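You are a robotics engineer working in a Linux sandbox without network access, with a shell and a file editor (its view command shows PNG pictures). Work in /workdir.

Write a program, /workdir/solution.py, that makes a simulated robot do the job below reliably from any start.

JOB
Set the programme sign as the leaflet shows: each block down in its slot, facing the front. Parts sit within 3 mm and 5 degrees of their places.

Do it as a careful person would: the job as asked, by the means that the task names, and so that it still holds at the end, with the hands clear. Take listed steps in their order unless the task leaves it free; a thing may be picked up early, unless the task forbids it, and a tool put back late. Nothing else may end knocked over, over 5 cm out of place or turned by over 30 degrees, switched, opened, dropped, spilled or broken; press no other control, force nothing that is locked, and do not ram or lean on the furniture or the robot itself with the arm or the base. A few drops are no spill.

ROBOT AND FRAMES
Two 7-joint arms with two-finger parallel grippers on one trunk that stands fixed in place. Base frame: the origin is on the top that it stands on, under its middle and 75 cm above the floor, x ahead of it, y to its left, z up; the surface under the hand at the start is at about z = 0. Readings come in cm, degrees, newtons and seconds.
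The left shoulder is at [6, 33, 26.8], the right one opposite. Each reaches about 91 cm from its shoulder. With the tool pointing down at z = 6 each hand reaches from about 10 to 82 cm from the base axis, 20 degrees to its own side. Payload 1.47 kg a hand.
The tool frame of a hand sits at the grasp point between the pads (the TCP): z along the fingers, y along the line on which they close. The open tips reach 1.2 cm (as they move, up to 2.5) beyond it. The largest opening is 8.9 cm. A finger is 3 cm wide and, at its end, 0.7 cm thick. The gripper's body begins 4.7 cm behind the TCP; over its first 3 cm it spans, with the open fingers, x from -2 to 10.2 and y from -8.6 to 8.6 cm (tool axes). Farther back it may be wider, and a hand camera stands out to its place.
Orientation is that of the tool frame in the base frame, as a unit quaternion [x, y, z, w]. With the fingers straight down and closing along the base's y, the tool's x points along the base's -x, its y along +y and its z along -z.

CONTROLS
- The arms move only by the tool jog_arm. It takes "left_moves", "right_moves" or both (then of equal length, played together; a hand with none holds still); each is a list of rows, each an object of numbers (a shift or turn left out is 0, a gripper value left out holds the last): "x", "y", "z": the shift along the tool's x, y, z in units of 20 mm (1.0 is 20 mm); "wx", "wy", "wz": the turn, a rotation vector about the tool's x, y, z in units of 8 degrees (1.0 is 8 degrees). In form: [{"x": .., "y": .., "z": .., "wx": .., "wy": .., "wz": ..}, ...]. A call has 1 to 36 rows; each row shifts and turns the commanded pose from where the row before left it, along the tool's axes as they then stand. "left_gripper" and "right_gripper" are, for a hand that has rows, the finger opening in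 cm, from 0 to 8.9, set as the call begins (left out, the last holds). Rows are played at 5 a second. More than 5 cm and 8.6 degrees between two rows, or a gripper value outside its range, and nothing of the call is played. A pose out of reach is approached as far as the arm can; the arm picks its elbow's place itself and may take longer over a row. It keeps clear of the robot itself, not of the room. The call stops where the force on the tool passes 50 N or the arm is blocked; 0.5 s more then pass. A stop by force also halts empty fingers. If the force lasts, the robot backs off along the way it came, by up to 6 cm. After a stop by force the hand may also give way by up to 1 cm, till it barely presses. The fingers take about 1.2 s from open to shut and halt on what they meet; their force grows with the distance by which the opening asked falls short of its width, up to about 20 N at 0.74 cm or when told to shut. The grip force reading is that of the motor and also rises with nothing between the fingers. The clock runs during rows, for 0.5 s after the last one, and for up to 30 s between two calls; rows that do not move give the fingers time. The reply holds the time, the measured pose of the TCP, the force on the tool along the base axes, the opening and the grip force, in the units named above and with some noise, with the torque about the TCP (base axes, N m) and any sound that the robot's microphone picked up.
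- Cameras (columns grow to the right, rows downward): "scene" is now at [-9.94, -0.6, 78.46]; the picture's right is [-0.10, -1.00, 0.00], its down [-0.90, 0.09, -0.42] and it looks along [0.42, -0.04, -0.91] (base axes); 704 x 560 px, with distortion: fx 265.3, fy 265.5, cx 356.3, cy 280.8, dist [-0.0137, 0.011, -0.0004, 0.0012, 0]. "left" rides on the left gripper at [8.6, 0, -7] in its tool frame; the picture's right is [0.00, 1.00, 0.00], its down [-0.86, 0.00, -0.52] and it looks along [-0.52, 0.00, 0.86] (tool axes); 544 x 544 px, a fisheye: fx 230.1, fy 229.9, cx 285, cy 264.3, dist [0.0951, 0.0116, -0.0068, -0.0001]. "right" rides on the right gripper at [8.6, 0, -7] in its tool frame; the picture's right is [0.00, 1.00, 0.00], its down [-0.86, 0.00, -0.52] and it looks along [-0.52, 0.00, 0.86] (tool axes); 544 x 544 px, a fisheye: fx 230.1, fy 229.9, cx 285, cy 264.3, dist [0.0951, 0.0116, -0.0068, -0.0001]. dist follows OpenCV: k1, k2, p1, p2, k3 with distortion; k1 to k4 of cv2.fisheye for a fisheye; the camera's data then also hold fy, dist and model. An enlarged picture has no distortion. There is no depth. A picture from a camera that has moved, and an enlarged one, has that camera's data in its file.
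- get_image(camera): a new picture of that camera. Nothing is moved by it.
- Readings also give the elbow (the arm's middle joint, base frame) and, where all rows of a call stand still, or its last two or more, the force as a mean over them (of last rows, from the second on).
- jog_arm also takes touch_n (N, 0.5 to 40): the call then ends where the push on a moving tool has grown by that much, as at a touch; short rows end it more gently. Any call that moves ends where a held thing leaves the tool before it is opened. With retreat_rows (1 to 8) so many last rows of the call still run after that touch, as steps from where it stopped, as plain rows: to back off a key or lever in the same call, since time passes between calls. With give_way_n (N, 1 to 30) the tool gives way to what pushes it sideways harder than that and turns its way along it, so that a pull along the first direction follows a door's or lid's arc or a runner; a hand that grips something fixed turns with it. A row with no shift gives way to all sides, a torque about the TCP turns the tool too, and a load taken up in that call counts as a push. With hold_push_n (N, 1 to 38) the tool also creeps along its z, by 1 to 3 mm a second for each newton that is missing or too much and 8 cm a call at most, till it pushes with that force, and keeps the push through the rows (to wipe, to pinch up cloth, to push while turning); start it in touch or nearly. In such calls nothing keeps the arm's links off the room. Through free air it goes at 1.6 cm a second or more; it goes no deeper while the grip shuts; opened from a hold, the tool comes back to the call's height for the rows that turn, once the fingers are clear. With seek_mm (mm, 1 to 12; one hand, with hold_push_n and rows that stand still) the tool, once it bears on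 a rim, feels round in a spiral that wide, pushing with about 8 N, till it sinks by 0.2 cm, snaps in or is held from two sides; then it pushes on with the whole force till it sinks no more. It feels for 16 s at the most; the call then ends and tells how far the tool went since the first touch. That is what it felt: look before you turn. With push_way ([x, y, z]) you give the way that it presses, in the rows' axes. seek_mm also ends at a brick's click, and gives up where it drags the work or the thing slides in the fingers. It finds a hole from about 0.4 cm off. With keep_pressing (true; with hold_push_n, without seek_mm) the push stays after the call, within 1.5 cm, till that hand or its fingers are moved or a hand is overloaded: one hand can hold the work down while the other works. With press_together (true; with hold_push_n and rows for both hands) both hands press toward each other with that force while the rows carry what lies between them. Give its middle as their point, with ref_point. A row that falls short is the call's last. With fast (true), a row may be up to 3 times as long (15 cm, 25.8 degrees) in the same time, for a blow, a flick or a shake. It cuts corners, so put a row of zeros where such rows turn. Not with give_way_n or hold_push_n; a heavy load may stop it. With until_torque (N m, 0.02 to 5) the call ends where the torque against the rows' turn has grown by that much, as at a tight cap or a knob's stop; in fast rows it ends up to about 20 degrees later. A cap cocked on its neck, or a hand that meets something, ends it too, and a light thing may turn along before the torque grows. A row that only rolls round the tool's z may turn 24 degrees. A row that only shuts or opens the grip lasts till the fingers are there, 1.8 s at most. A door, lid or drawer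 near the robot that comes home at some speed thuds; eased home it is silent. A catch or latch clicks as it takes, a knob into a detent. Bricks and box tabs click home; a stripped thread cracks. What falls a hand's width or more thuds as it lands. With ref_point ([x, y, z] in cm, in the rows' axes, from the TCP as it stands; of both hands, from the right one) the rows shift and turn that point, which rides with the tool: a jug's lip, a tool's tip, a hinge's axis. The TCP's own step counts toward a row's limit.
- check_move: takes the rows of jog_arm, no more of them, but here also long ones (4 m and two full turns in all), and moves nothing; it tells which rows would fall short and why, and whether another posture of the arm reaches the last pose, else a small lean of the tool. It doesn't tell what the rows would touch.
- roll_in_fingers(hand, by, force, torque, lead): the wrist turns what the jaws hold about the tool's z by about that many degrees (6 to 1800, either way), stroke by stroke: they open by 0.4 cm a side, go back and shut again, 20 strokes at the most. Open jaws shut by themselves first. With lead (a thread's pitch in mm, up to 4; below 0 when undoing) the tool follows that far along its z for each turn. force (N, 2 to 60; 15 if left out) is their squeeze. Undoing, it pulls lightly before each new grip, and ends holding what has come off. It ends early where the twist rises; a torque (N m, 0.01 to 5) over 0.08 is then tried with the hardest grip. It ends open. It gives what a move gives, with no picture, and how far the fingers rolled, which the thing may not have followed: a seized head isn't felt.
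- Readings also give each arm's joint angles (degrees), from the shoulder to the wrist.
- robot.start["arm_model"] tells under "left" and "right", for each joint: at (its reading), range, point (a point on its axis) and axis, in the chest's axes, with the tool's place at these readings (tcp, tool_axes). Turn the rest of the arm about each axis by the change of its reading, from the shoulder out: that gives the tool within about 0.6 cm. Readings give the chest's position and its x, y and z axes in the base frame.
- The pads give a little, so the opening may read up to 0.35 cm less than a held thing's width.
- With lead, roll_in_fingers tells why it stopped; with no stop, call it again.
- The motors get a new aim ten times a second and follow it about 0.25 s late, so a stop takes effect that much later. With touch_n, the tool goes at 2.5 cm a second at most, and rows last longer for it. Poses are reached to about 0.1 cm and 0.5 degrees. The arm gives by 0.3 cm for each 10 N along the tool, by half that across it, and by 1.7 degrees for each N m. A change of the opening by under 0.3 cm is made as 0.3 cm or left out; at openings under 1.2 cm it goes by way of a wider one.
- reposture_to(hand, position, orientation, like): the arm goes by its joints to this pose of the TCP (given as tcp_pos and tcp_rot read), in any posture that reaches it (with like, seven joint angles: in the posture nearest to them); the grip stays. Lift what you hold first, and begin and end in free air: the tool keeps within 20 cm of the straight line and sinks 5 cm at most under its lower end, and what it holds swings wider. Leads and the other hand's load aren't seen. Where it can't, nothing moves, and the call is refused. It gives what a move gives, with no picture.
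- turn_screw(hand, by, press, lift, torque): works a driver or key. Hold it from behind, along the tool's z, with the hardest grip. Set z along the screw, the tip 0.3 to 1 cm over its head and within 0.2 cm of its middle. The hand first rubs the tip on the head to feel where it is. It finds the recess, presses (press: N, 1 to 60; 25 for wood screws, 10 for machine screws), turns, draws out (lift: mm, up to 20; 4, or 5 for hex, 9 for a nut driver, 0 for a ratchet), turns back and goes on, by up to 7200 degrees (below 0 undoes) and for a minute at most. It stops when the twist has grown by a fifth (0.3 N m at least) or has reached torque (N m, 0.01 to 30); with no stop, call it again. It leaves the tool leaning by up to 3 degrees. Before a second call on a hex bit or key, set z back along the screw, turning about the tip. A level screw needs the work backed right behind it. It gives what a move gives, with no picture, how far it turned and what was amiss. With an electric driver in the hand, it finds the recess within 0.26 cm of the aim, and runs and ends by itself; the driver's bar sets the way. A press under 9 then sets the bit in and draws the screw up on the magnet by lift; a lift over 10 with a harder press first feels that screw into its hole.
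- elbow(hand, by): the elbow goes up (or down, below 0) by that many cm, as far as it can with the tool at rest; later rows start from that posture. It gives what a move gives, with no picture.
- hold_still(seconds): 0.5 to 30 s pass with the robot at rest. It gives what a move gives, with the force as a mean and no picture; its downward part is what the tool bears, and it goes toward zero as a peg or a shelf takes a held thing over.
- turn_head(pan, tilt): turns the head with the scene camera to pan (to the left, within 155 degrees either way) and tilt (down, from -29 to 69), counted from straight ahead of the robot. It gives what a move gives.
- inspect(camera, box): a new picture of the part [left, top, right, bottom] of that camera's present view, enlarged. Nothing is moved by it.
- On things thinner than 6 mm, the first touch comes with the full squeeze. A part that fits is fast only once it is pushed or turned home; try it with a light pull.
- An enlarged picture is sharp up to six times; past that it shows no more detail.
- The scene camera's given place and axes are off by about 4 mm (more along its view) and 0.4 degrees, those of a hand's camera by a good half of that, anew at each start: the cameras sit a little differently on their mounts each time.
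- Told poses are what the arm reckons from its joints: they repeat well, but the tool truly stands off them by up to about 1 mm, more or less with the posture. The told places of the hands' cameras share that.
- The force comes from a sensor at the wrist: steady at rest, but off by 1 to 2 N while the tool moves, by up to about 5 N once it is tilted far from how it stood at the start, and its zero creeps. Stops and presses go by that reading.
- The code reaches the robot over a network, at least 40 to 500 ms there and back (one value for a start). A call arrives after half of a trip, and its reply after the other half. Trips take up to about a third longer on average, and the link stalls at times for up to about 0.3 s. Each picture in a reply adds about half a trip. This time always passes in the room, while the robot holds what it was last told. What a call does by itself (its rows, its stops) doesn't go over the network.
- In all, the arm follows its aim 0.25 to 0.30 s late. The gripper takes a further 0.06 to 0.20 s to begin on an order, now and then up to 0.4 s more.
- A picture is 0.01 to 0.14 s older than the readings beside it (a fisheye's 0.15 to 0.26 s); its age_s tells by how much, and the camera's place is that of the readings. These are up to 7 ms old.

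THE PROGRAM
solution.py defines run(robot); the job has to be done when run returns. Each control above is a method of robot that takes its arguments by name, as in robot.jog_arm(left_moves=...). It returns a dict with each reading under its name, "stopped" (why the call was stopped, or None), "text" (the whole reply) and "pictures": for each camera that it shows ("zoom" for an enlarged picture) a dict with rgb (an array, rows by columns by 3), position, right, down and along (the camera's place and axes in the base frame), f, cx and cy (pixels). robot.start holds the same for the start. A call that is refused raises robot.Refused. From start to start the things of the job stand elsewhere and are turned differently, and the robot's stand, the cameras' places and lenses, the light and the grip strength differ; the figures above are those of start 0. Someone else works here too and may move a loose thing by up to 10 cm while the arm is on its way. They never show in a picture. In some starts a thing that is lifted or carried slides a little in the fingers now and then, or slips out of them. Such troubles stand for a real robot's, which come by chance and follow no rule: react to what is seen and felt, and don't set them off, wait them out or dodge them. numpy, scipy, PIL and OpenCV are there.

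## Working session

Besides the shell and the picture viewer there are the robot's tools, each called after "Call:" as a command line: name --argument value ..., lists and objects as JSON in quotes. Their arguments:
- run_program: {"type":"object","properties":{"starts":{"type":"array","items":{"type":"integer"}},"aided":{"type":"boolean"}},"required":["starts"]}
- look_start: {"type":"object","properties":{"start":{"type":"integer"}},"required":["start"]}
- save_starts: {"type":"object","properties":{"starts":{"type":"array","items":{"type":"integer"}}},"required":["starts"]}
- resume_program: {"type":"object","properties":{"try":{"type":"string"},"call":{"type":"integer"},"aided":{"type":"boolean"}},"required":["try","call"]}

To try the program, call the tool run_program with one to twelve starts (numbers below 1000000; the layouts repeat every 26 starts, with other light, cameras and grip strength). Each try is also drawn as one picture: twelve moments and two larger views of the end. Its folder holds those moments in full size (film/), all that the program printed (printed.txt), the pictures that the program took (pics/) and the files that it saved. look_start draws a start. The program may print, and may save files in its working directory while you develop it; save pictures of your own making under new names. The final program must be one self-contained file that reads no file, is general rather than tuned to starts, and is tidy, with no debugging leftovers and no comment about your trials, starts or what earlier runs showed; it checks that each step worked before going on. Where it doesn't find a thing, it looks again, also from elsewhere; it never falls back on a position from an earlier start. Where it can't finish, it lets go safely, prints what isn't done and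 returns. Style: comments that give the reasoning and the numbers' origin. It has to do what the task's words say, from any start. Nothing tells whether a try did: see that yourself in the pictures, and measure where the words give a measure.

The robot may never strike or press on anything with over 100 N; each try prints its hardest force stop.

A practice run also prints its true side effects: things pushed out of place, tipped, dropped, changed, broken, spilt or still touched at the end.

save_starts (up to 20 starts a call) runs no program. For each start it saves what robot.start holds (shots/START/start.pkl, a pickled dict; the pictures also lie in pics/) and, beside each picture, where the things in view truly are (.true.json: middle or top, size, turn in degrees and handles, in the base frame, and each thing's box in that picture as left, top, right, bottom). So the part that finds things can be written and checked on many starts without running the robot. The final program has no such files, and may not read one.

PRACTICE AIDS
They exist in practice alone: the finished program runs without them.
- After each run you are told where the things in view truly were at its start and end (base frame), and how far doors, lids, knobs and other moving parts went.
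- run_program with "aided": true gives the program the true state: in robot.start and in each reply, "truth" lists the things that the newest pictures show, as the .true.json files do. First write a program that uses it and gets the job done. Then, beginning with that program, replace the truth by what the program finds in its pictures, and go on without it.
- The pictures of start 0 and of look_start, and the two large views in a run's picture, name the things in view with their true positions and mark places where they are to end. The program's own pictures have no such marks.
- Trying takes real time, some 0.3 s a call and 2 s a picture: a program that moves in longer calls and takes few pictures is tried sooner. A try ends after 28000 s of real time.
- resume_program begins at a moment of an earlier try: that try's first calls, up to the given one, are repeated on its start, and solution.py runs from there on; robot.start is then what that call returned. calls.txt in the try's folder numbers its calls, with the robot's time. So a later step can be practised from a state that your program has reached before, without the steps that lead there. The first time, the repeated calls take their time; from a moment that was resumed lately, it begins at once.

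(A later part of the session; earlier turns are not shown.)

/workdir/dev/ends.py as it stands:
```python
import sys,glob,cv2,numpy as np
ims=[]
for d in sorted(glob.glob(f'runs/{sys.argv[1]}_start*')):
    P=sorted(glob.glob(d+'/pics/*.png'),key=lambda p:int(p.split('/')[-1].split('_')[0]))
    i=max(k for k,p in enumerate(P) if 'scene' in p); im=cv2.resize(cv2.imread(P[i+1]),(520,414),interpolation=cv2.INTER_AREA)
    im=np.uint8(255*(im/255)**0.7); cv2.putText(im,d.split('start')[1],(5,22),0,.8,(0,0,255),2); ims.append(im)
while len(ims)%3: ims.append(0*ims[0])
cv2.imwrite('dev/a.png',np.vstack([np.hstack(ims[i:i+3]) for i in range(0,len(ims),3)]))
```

View /workdir/dev/a.png

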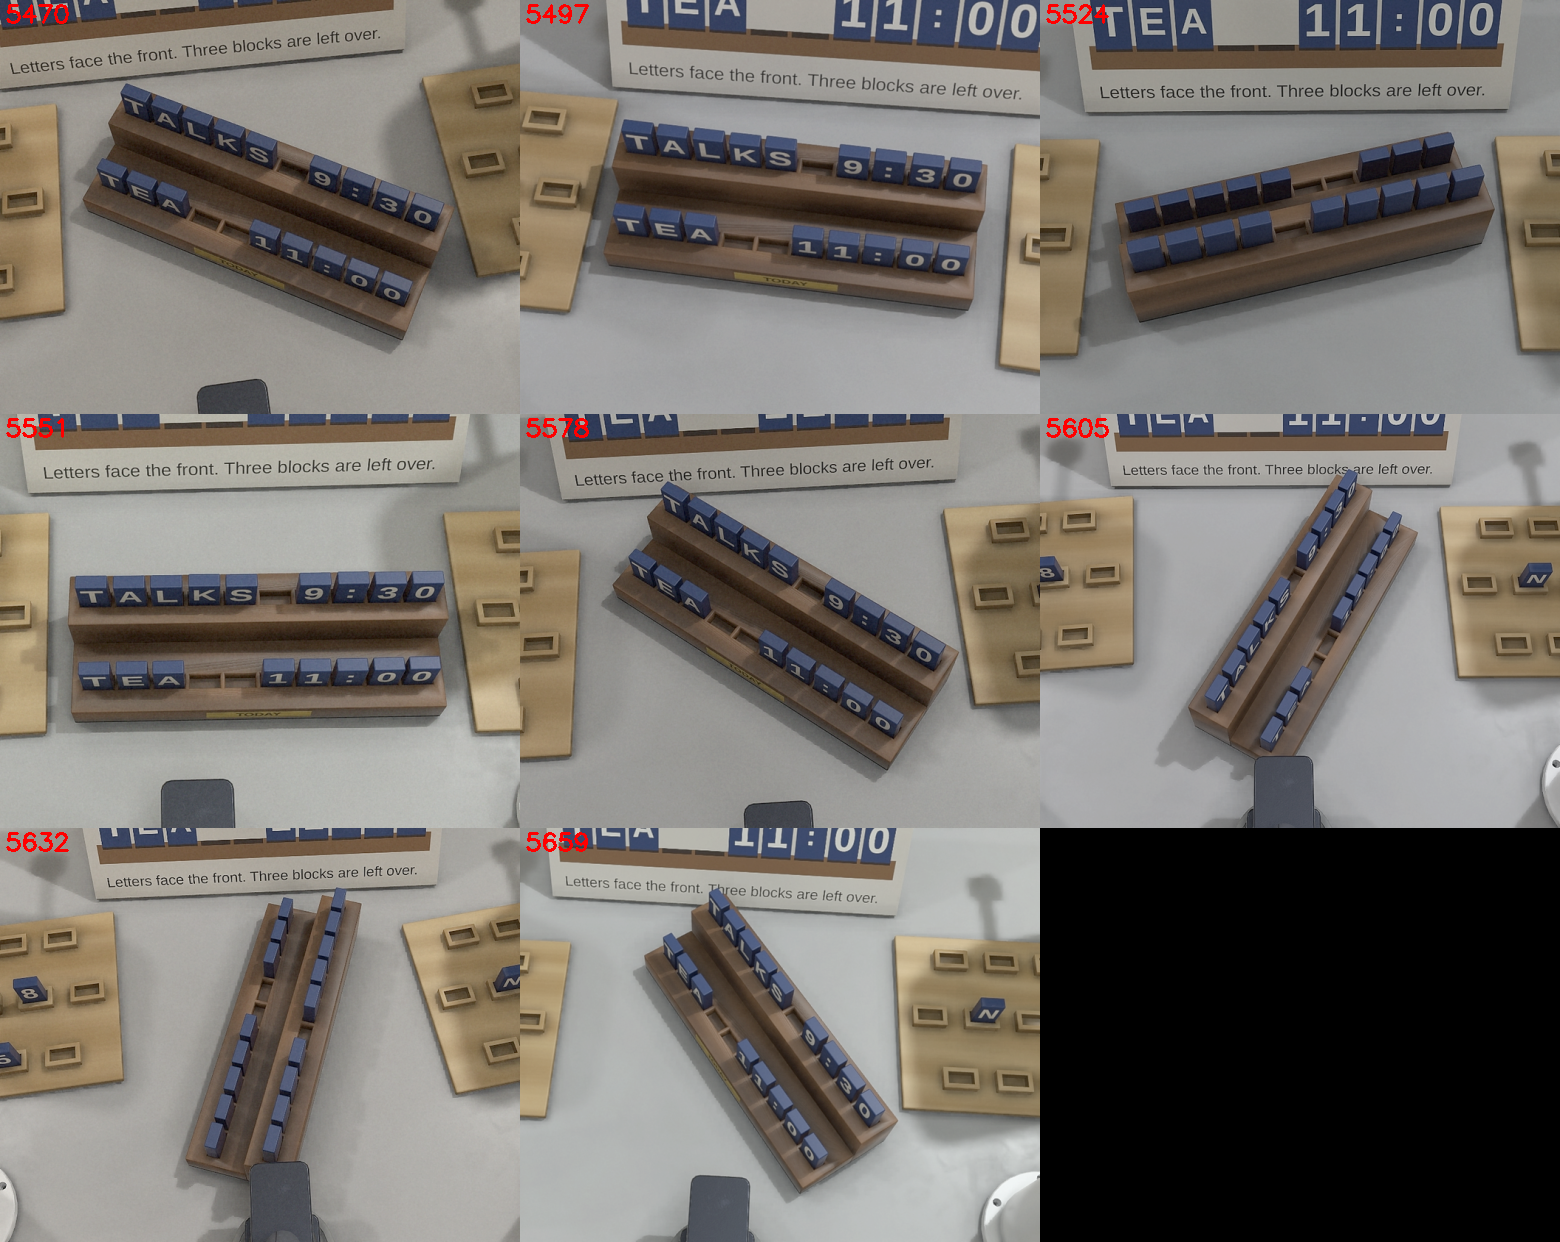

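Call:
run_program --starts '[5686,5713,5740,5767,5794,5821,5848,5875]' --aided false

```text
start 5686: the program ran to its end; ended at 746 s after 483 calls; force stops 0; side effects: none; picture: runs/041_start5686/film.png
truly, at the start (base frame, cm): stepped sign stand middle [24.0, 0.9, 3.4], turned -150.0 degrees; letter t block middle [21.3, 24.7, 3.2], turned -92.0 degrees; letter a block middle [20.3, -29.7, 3.2], turned -94.0 degrees; letter l block middle [29.2, 39.0, 3.2], turned -92.0 degrees; letter k block middle [21.7, 36.3, 3.2], turned -92.0 degrees; letter s block middle [36.5, 30.1, 3.2], turned -92.0 degrees; number nine block middle [27.2, -38.9, 3.2], turned -94.0 degrees; colon block middle [19.9, -35.5, 3.2], turned -94.0 degrees; number three block middle [30.5, -19.7, 3.2], turned 115.0 degrees; number zero block middle [35.3, -30.8, 3.2], turned -94.0 degrees; letter t block middle [36.3, 24.3, 3.2], turned -92.0 degrees; letter e block middle [29.1, 33.2, 3.2], turned -92.0 degrees; letter a block middle [20.7, -23.9, 3.2], turned -94.0 degrees; number one block middle [35.7, -25.0, 3.2], turned -94.0 degrees; number one block middle [34.9, -36.5, 3.2], turned -94.0 degrees; colon block middle [28.7, 21.6, 3.2], turned -92.0 degrees
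truly, at the end (base frame, cm): stepped sign stand middle [24.0, 0.9, 3.4], turned -150.0 degrees; letter t block middle [37.4, 4.9, 7.9], turned -150.0 degrees; letter a block middle [34.8, 3.4, 7.9], turned -151.0 degrees; letter l block middle [32.1, 1.8, 7.9], turned -151.0 degrees; letter k block middle [29.5, 0.3, 7.9], turned -150.0 degrees; letter s block middle [26.9, -1.1, 7.9], turned -151.0 degrees; number nine block middle [21.6, -4.1, 7.9], turned -150.0 degrees; colon block middle [18.9, -5.7, 7.9], turned -151.0 degrees; number three block middle [16.3, -7.1, 7.9], turned -150.0 degrees; number zero block middle [10.7, -3.4, 3.9], turned -150.0 degrees; letter t block middle [34.5, 10.1, 3.9], turned -150.0 degrees; letter e block middle [31.8, 8.5, 3.9], turned -151.0 degrees; letter a block middle [29.2, 7.1, 3.9], turned -151.0 degrees; number one block middle [21.2, 2.6, 3.9], turned -150.0 degrees; number one block middle [18.6, 1.1, 3.9], turned -150.0 degrees; colon block middle [15.9, -0.5, 3.9], turned -151.0 degrees
The sign is set.

start 5713: the program ran to its end; ended at 753 s after 489 calls; force stops 0; side effects: none; picture: runs/041_start5713/film.png
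truly, at the start (base frame, cm): stepped sign stand middle [29.1, -0.4, 3.4], turned -80.0 degrees; letter t block middle [22.0, 25.4, 3.2], turned -90.0 degrees; letter a block middle [22.0, -31.2, 3.2], turned -90.0 degrees; letter l block middle [29.5, 39.9, 3.2], turned -90.0 degrees; letter s block middle [37.0, 31.2, 3.2], turned -90.0 degrees; number nine block middle [29.5, -39.9, 3.2], turned -90.0 degrees; colon block middle [22.0, -37.0, 3.2], turned -90.0 degrees; number three block middle [29.5, -22.5, 3.2], turned -90.0 degrees; number zero block middle [37.0, -31.2, 3.2], turned -90.0 degrees; letter t block middle [37.0, 25.4, 3.2], turned -90.0 degrees; letter e block middle [29.5, 34.1, 3.2], turned -90.0 degrees; letter a block middle [22.0, -25.4, 3.2], turned -90.0 degrees; number one block middle [37.0, -25.4, 3.2], turned -90.0 degrees; number one block middle [37.0, -37.0, 3.2], turned -90.0 degrees; colon block middle [29.5, 22.5, 3.2], turned -90.0 degrees; number zero block middle [29.5, -34.1, 3.2], turned -90.0 degrees
truly, at the end (base frame, cm): stepped sign stand middle [29.0, -0.4, 3.4], turned -80.0 degrees; letter t block middle [23.9, 12.7, 3.9], turned -81.0 degrees; letter a block middle [30.4, 10.6, 7.9], turned -80.0 degrees; letter l block middle [30.9, 7.7, 7.9], turned -81.0 degrees; letter k block middle [31.4, 4.7, 7.9], turned -80.0 degrees; letter s block middle [31.9, 1.6, 7.9], turned -80.0 degrees; number nine block middle [33.0, -4.4, 7.9], turned -79.0 degrees; colon block middle [27.6, -8.4, 3.9], turned -80.0 degrees; number three block middle [34.1, -10.4, 7.9], turned -80.0 degrees; number zero block middle [28.2, -11.4, 3.9], turned -80.0 degrees; letter t block middle [29.8, 13.6, 7.9], turned -80.0 degrees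; letter e block middle [24.5, 9.7, 3.9], turned -80.0 degrees; letter a block middle [25.0, 6.6, 3.9], turned -80.0 degrees; number one block middle [26.6, -2.4, 3.9], turned -80.0 degrees; number one block middle [27.1, -5.4, 3.9], turned -80.0 degrees; colon block middle [33.5, -7.3, 7.9], turned -81.0 degrees
The sign is set.

start 5740: the program ran to its end; ended at 745 s after 486 calls; force stops 0; side effects: none; picture: runs/041_start5740/film.png
truly, at the start (base frame, cm): stepped sign stand middle [25.4, -4.1, 3.4], turned -50.0 degrees; letter t block middle [22.0, 20.4, 3.2], turned -90.0 degrees; letter a block middle [22.1, -35.7, 3.2], turned -84.0 degrees; letter l block middle [29.5, 34.9, 3.2], turned -90.0 degrees; letter k block middle [22.0, 32.0, 3.2], turned -90.0 degrees; letter s block middle [37.0, 26.2, 3.2], turned -90.0 degrees; number nine block middle [30.4, -43.5, 3.2], turned -84.0 degrees; colon block middle [22.7, -41.4, 3.2], turned -84.0 degrees; number three block middle [28.6, -26.2, 3.2], turned -84.0 degrees; number zero block middle [37.0, -34.1, 3.2], turned -84.0 degrees; letter t block middle [37.0, 20.4, 3.2], turned -90.0 degrees; letter e block middle [29.5, 29.1, 3.2], turned -90.0 degrees; letter a block middle [21.4, -29.9, 3.2], turned -84.0 degrees; number one block middle [36.4, -28.3, 3.2], turned -84.0 degrees; number one block middle [37.6, -39.9, 3.2], turned -84.0 degrees; colon block middle [29.5, 17.5, 3.2], turned -90.0 degrees
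truly, at the end (base frame, cm): stepped sign stand middle [25.4, -4.0, 3.4], turned -50.0 degrees; letter t block middle [14.5, 4.7, 3.9], turned -50.0 degrees; letter a block middle [21.0, 6.2, 7.9], turned -50.0 degrees; letter l block middle [23.0, 3.9, 7.9], turned -50.0 degrees; letter k block middle [24.9, 1.5, 7.9], turned -50.0 degrees; letter s block middle [26.9, -0.8, 7.9], turned -50.0 degrees; number nine block middle [30.9, -5.5, 7.9], turned -50.0 degrees; colon block middle [32.8, -7.9, 7.9], turned -50.0 degrees; number three block middle [34.8, -10.2, 7.9], turned -50.0 degrees; number zero block middle [30.1, -14.0, 3.9], turned -50.0 degrees; letter t block middle [19.1, 8.5, 7.9], turned -51.0 degrees; letter e block middle [16.4, 2.3, 3.9], turned -50.0 degrees; letter a block middle [18.4, 0.0, 3.9], turned -51.0 degrees; number one block middle [24.2, -7.0, 3.9], turned -50.0 degrees; number one block middle [26.2, -9.3, 3.9], turned -50.0 degrees; colon block middle [28.2, -11.7, 3.9], turned -50.0 degrees
The sign is set.

start 5767: the program ran to its end; ended at 1040 s after 729 calls; force stops 0; side effects: none; picture: runs/041_start5767/film.png
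truly, at the start (base frame, cm): stepped sign stand middle [25.8, -13.8, 3.4], turned -148.0 degrees; letter t block middle [21.1, 15.0, 3.2], turned -89.0 degrees; letter a block middle [22.0, -41.2, 3.2], turned -90.0 degrees; letter l block middle [28.4, 29.6, 3.2], turned -89.0 degrees; letter k block middle [20.9, 26.6, 3.2], turned -89.0 degrees; letter s block middle [36.0, 21.1, 3.2], turned -89.0 degrees; number nine block middle [29.5, -49.9, 3.2], turned -90.0 degrees; colon block middle [22.0, -47.0, 3.2], turned -90.0 degrees; number three block middle [29.5, -32.5, 3.2], turned -90.0 degrees; number zero block middle [37.0, -41.2, 3.2], turned -90.0 degrees; letter t block middle [36.1, 15.3, 3.2], turned -89.0 degrees; letter e block middle [28.5, 23.8, 3.2], turned -89.0 degrees; letter a block middle [22.0, -35.4, 3.2], turned -90.0 degrees; number one block middle [37.0, -35.4, 3.2], turned -90.0 degrees; number one block middle [37.0, -47.0, 3.2], turned -90.0 degrees; colon block middle [28.7, 12.2, 3.2], turned -89.0 degrees
truly, at the end (base frame, cm): stepped sign stand middle [25.7, -13.7, 3.4], turned -148.0 degrees; letter t block middle [39.1, -9.1, 7.9], turned -148.0 degrees; letter a block middle [36.5, -10.7, 7.9], turned -148.0 degrees; letter l block middle [33.9, -12.3, 7.9], turned -148.0 degrees; letter k block middle [31.3, -13.9, 7.9], turned -148.0 degrees; letter s block middle [28.7, -15.6, 7.9], turned -148.0 degrees; number nine block middle [23.6, -18.9, 7.9], turned -148.0 degrees; colon block middle [17.8, -15.5, 3.9], turned -147.0 degrees; number three block middle [18.5, -22.2, 7.9], turned -148.0 degrees; number zero block middle [12.7, -18.7, 3.9], turned -148.0 degrees; letter t block middle [35.8, -4.0, 3.9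], turned -148.0 degrees; letter e block middle [33.3, -5.6, 3.9], turned -147.0 degrees; letter a block middle [30.7, -7.3, 3.9], turned -147.0 degrees; number one block middle [22.9, -12.2, 3.9], turned -147.0 degrees; number one block middle [20.4, -13.8, 3.9], turned -148.0 degrees; colon block middle [21.1, -20.5, 7.9], turned -148.0 degrees
Looking again: there is no place to set the block down
Looking again: there is no place to set the block down
The sign is set.

start 5794: the program ran to its end; ended at 1006 s after 550 calls; force stops 0; side effects: none; picture: runs/041_start5794/film.png
truly, at the start (base frame, cm): stepped sign stand middle [18.7, -0.3, 3.4], turned -73.0 degrees; letter t block middle [17.0, 25.4, 3.2], turned -90.0 degrees; letter a block middle [17.0, -31.2, 3.2], turned -90.0 degrees; letter l block middle [24.5, 39.9, 3.2], turned -90.0 degrees; letter k block middle [17.0, 37.0, 3.2], turned -90.0 degrees; letter s block middle [32.0, 31.2, 3.2], turned -90.0 degrees; number nine block middle [24.5, -39.9, 3.2], turned -90.0 degrees; colon block middle [17.0, -37.0, 3.2], turned -90.0 degrees; number three block middle [24.5, -22.5, 3.2], turned -90.0 degrees; number zero block middle [32.0, -31.2, 3.2], turned -90.0 degrees; letter t block middle [32.0, 25.4, 3.2], turned -90.0 degrees; letter e block middle [24.5, 34.1, 3.2], turned -90.0 degrees; letter a block middle [17.0, -25.4, 3.2], turned -90.0 degrees; number one block middle [32.0, -25.4, 3.2], turned -90.0 degrees; number one block middle [32.0, -37.0, 3.2], turned -90.0 degrees; colon block middle [24.5, 22.5, 3.2], turned -90.0 degrees
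truly, at the end (base frame, cm): stepped sign stand middle [18.7, -0.3, 3.4], turned -74.0 degrees; letter t block middle [12.1, 12.1, 3.9], turned -74.0 degrees; letter a block middle [18.7, 10.8, 7.9], turned -73.0 degrees; letter l block middle [19.6, 7.9, 7.9], turned -73.0 degrees; letter k block middle [20.5, 5.0, 7.9], turned -73.0 degrees; letter s block middle [21.3, 2.0, 7.9], turned -74.0 degrees; number nine block middle [23.1, -3.8, 7.9], turned -74.0 degrees; colon block middle [18.1, -8.5, 3.9], turned -73.0 degrees; number three block middle [24.8, -9.7, 7.9], turned -73.0 degrees; number zero block middle [19.9, -14.3, 3.9], turned -73.0 degrees; letter t block middle [17.9, 13.7, 7.9], turned -74.0 degrees; letter e block middle [13.0, 9.1, 3.9], turned -73.0 degrees; letter a block middle [13.8, 6.2, 3.9], turned -73.0 degrees; number one block middle [16.4, -2.6, 3.9], turned -74.0 degrees; number one block middle [17.3, -5.5, 3.9], turned -74.0 degrees; colon block middle [23.9, -6.8, 7.9], turned -73.0 degrees
The sign is set.

start 5821: the program ran to its end; ended at 744 s after 489 calls; force stops 0; side effects: none; picture: runs/041_start5821/film.png
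truly, at the start (base frame, cm): stepped sign stand middle [23.1, -4.2, 3.4], turned -5.0 degrees; letter t block middle [20.8, 20.0, 3.2], turned -91.0 degrees; letter a block middle [20.7, -35.4, 3.2], turned -84.0 degrees; letter l block middle [28.5, 34.3, 3.2], turned -91.0 degrees; letter k block middle [21.0, 31.5, 3.2], turned -91.0 degrees; letter s block middle [35.9, 25.5, 3.2], turned -91.0 degrees; number nine block middle [29.1, -43.2, 3.2], turned -84.0 degrees; colon block middle [21.3, -41.2, 3.2], turned -84.0 degrees; number three block middle [27.2, -25.9, 3.2], turned -84.0 degrees; number zero block middle [35.6, -33.7, 3.2], turned -84.0 degrees; letter t block middle [35.8, 19.7, 3.2], turned -91.0 degrees; letter e block middle [28.4, 28.5, 3.2], turned -91.0 degrees; letter a block middle [20.0, -29.6, 3.2], turned -84.0 degrees; number one block middle [34.9, -28.0, 3.2], turned -84.0 degrees; number one block middle [36.2, -39.5, 3.2], turned -84.0 degrees; colon block middle [28.2, 16.9, 3.2], turned -91.0 degrees
truly, at the end (base frame, cm): stepped sign stand middle [23.1, -4.2, 3.4], turned -5.0 degrees; letter t block middle [9.1, -5.9, 3.9], turned -5.0 degrees; letter a block middle [12.7, -0.2, 7.9], turned -5.0 degrees; letter l block middle [15.8, -0.4, 7.9], turned -6.0 degrees; letter k block middle [18.8, -0.7, 7.9], turned -5.0 degrees; letter s block middle [21.9, -0.9, 7.9], turned -5.0 degrees; number nine block middle [27.9, -1.4, 7.9], turned -5.0 degrees; colon block middle [31.0, -1.7, 7.9], turned -5.0 degrees; number three block middle [34.0, -2.0, 7.9], turned -5.0 degrees; number zero block middle [33.5, -7.9, 3.9], turned -5.0 degrees; letter t block middle [9.7, 0.1, 7.9], turned -5.0 degrees; letter e block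 middle [12.3, -6.1, 3.9], turned -5.0 degrees; letter a block middle [15.2, -6.4, 3.9], turned -5.0 degrees; number one block middle [24.4, -7.2, 3.9], turned -5.0 degrees; number one block middle [27.5, -7.4, 3.9], turned -5.0 degrees; colon block middle [30.5, -7.7, 3.9], turned -5.0 degrees
The sign is set.

start 5848: the program ran to its end; ended at 953 s after 602 calls; force stops 0; side effects: none; picture: runs/041_start5848/film.png
truly, at the start (base frame, cm): stepped sign stand middle [24.4, -5.3, 3.4], turned -91.0 degrees; letter t block middle [16.6, 19.7, 3.2], turned -91.0 degrees; letter a block middle [17.4, -36.0, 3.2], turned -87.0 degrees; letter l block middle [24.3, 34.1, 3.2], turned -91.0 degrees; letter k block middle [16.7, 31.3, 3.2], turned -91.0 degrees; letter s block middle [31.7, 25.3, 3.2], turned -91.0 degrees; number nine block middle [25.3, -44.3, 3.2], turned -87.0 degrees; colon block middle [17.6, -41.8, 3.2], turned -87.0 degrees; number three block middle [26.3, -27.1, 3.2], turned 89.0 degrees; number zero block middle [32.3, -35.3, 3.2], turned -87.0 degrees; letter t block middle [31.6, 19.5, 3.2], turned -91.0 degrees; letter e block middle [24.2, 28.3, 3.2], turned -91.0 degrees; letter a block middle [17.1, -30.2, 3.2], turned -87.0 degrees; number one block middle [32.1, -29.5, 3.2], turned -87.0 degrees; number one block middle [32.6, -41.1, 3.2], turned -87.0 degrees; colon block middle [24.0, 16.7, 3.2], turned -91.0 degrees
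truly, at the end (base frame, cm): stepped sign stand middle [24.4, -5.3, 3.4], turned -91.0 degrees; letter t block middle [22.0, 8.5, 3.9], turned -92.0 degrees; letter a block middle [27.9, 5.3, 7.9], turned -91.0 degrees; letter l block middle [27.8, 2.3, 7.9], turned -92.0 degrees; letter k block middle [27.7, -0.8, 7.9], turned -92.0 degrees; letter s block middle [27.6, -3.8, 7.9], turned -92.0 degrees; number nine block middle [27.5, -9.9, 7.9], turned -92.0 degrees; colon block middle [27.4, -13.0, 7.9], turned -92.0 degrees; number three block middle [27.3, -16.1, 7.9], turned -92.0 degrees; number zero block middle [21.4, -15.9, 3.9], turned -92.0 degrees; letter t block middle [28.0, 8.4, 7.9], turned -92.0 degrees; letter e block middle [21.9, 5.4, 3.9], turned -92.0 degrees; letter a block middle [21.8, 2.4, 3.9], turned -92.0 degrees; number one block middle [21.6, -6.7, 3.9], turned -92.0 degrees; number one block middle [21.5, -9.8, 3.9], turned -92.0 degrees; colon block middle [21.4, -12.9, 3.9], turned -92.0 degrees
The sign is set.

start 5875: the program ran to its end; ended at 980 s after 571 calls; force stops 0; side effects: none; picture: runs/041_start5875/film.png
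truly, at the start (base frame, cm): stepped sign stand middle [24.3, -9.7, 3.4], turned 165.0 degrees; letter t block middle [22.0, 14.6, 3.2], turned -91.0 degrees; letter a block middle [20.5, -39.5, 3.2], turned -92.0 degrees; letter l block middle [29.9, 28.9, 3.2], turned -91.0 degrees; letter k block middle [22.3, 26.2, 3.2], turned -91.0 degrees; letter s block middle [37.2, 20.0, 3.2], turned -91.0 degrees; number nine block middle [27.6, -48.4, 3.2], turned -92.0 degrees; colon block middle [20.3, -45.3, 3.2], turned -92.0 degrees; number three block middle [28.3, -31.1, 3.2], turned -92.0 degrees; number zero block middle [35.5, -40.0, 3.2], turned -92.0 degrees; letter t block middle [37.0, 14.2, 3.2], turned -91.0 degrees; letter e block middle [29.7, 23.1, 3.2], turned -91.0 degrees; letter a block middle [20.7, -33.7, 3.2], turned -92.0 degrees; number one block middle [35.7, -34.2, 3.2], turned -92.0 degrees; number one block middle [35.2, -45.8, 3.2], turned -92.0 degrees; colon block middle [29.5, 11.5, 3.2], turned -91.0 degrees
truly, at the end (base frame, cm): stepped sign stand middle [24.3, -9.7, 3.4], turned 165.0 degrees; letter t block middle [36.8, -16.3, 7.9], turned 165.0 degrees; letter a block middle [33.9, -15.5, 7.9], turned 165.0 degrees; letter l block middle [30.8, -14.7, 7.9], turned 165.0 degrees; letter k block middle [27.9, -13.9, 7.9], turned 165.0 degrees; letter s block middle [25.0, -13.1, 7.9], turned 165.0 degrees; number nine block middle [19.1, -11.6, 7.9], turned 165.0 degrees; colon block middle [16.2, -10.8, 7.9], turned 165.0 degrees; number three block middle [13.2, -10.0, 7.9], turned 165.0 degrees; number zero block middle [10.2, -9.2, 7.9], turned 165.0 degrees; letter t block middle [38.3, -10.5, 3.9], turned 165.0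 degrees; letter e block middle [35.3, -9.7, 3.9], turned 166.0 degrees; letter a block middle [32.4, -8.9, 3.9], turned 165.0 degrees; number one block middle [23.6, -6.6, 3.9], turned 165.0 degrees; number one block middle [20.6, -5.8, 3.9], turned 165.0 degrees; colon block middle [17.7, -5.0, 3.9], turned 165.0 degrees
Looking again: the block slipped out of the fingers
Looking again: the block slipped out of the fingers
The sign is set.
```

```bash
cd /workdir; python3 dev/ends.py 041; cmp solution.py runs/039.py && echo same; ls runs | tail -15; cat dev/chk.py | head -60
```

```text
same
040_start5497
040_start5524
040_start5551
040_start5578
040_start5605
040_start5632
040_start5659
041_start5686
041_start5713
041_start5740
041_start5767
041_start5794
041_start5821
041_start5848
041_start5875
# stdin: one line per try: start, stand x y yaw, then x y of the 15 listed blocks (order t a l k s 9 : 3 0 t e a 1 1 :)
import sys,numpy as np
W={(0,c):ch for c,ch in enumerate('TEA  11:00') if ch!=' '}; W.update({(1,c):ch for c,ch in enumerate('TALKS 9:30') if ch!=' '})
for l in sys.stdin:
    v=np.array(l.split(),float); s,x,y,a=v[:4]; P=v[4:].reshape(-1,2)-(x,y); a=np.radians(a); L=P@np.array([[np.cos(a),-np.sin(a)],[np.sin(a),np.cos(a)]])
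    e=[];used=set()
    for ch,p in zip('TALKS9:30TEA11:',L):
        d,k=min((np.hypot(p[0]-(k[1]-4.5)*3.05,p[1]-(-2.77,3.21)[k[0]]),k) for k in W if W[k]==ch); e.append(d); used.add(k)
    print(int(s),'slots',len(used),'max off %.2f'%max(e))
```

View /workdir/dev/a.png

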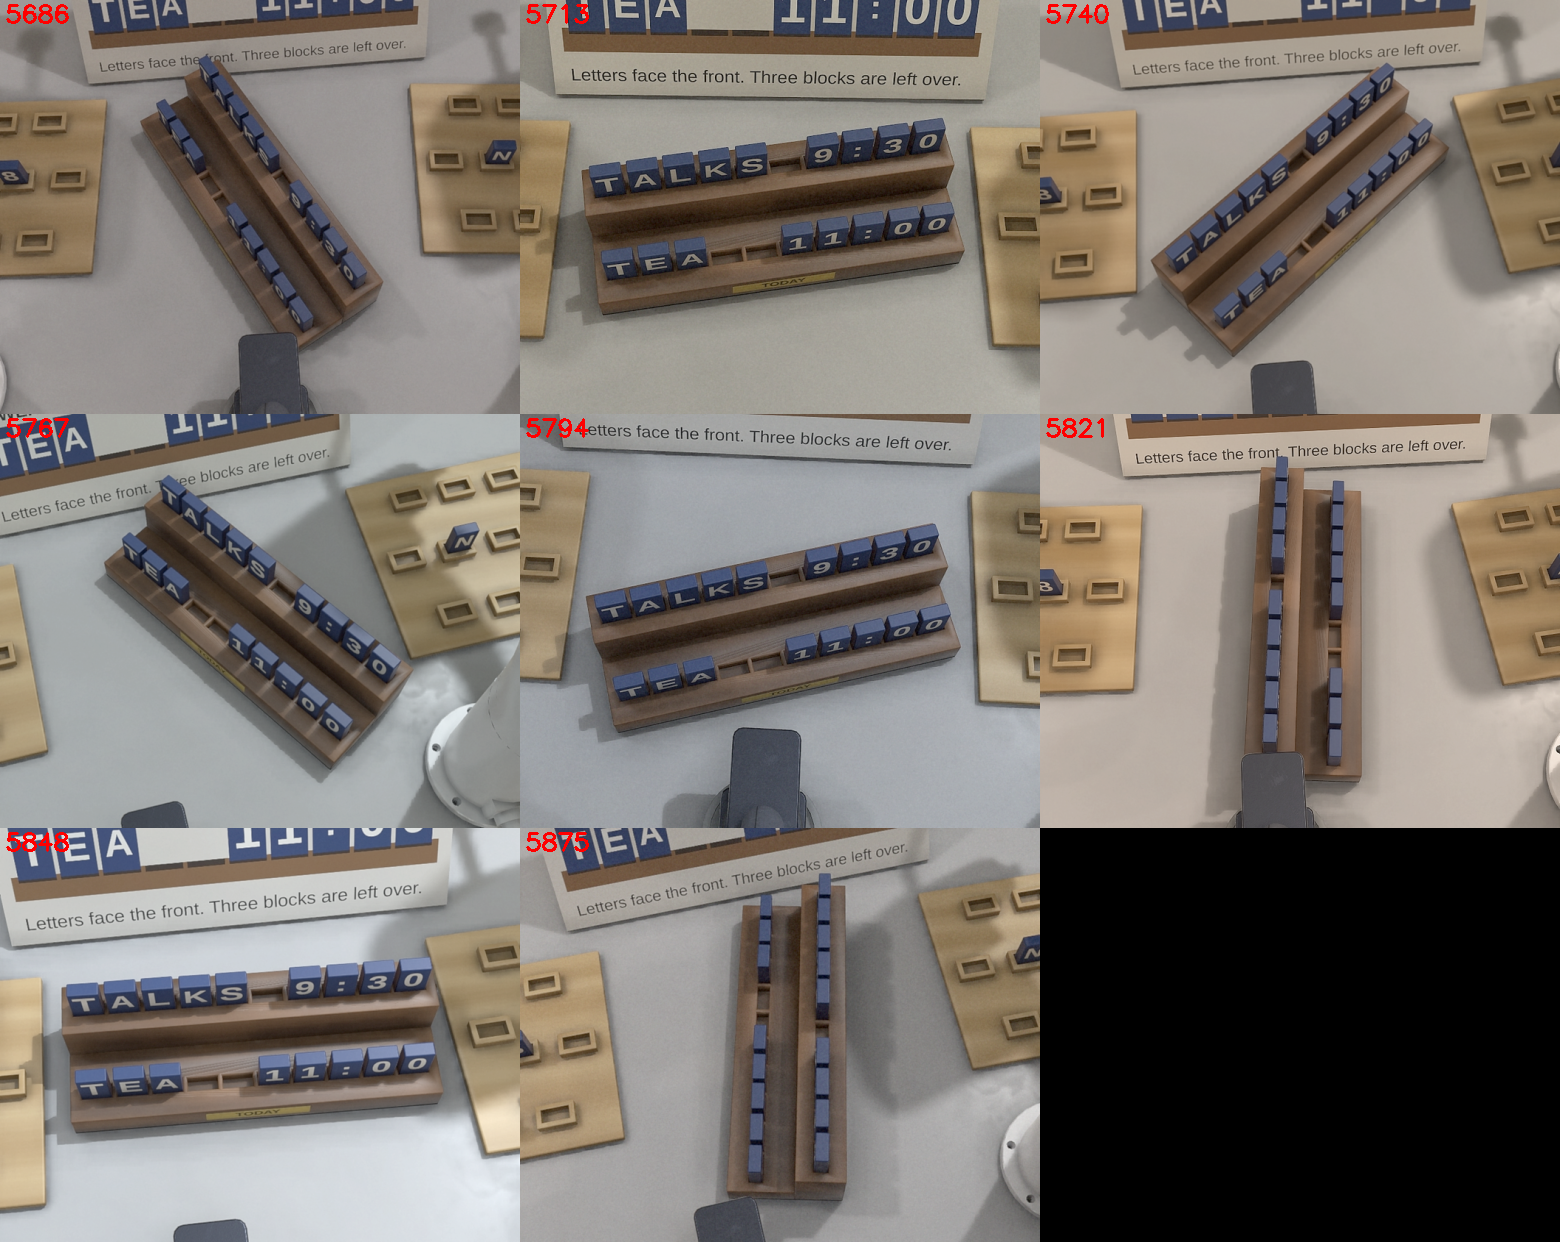

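```bash
cd /workdir; ls runs/041_start5767 runs/041_start5767/film; cat runs/041_start5767/printed.txt; for d in runs/041_*; do echo == $d; cat $d/printed.txt | tail -5; done
```

```text
runs/041_start5767:
calls.txt
film
film.png
pics
printed.txt
solution.py

runs/041_start5767/film:
00_0s.png
01_38s.png
02_88s.png
03_127s.png
04_179s.png
05_259s.png
06_413s.png
07_572s.png
08_700s.png
09_820s.png
10_981s.png
11_1040s.png
Looking again: there is no place to set the block down
Looking again: there is no place to set the block down
The sign is set.
== runs/041_start5686
The sign is set.
== runs/041_start5713
The sign is set.
== runs/041_start5740
The sign is set.
== runs/041_start5767
Looking again: there is no place to set the block down
Looking again: there is no place to set the block down
The sign is set.
== runs/041_start5794
The sign is set.
== runs/041_start5821
The sign is set.
== runs/041_start5848
The sign is set.
== runs/041_start5875
Looking again: the block slipped out of the fingers
Looking again: the block slipped out of the fingers
The sign is set.
```

```bash
cd /workdir; echo "5767 25.7 -13.7 -148 39.1 -9.1 36.5 -10.7 33.9 -12.3 31.3 -13.9 28.7 -15.6 23.6 -18.9 17.8 -15.5 18.5 -22.2 12.7 -18.7 35.8 -4.0 33.3 -5.6 30.7 -7.3 22.9 -12.2 20.4 -13.8 21.1 -20.5" | python3 dev/chk.py; ls runs/041_start5821/pics | tail -8; ls runs/041_start5875/pics | tail -8; grep -n "no place to set" solution.py; wc -l solution.py; wc -l runs/041_start5767/calls.txt
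```

```text
5767 slots 15 max off 0.19
534_zoom.json
534_zoom.png
535_zoom.json
535_zoom.png
536_zoom.json
536_zoom.png
537_zoom.json
537_zoom.png
619_zoom.json
619_zoom.png
620_zoom.json
620_zoom.png
621_zoom.json
621_zoom.png
622_zoom.json
622_zoom.png
1460:        raise Surprise('there is no place to set the block down')
1621 solution.py
729 runs/041_start5767/calls.txt
```

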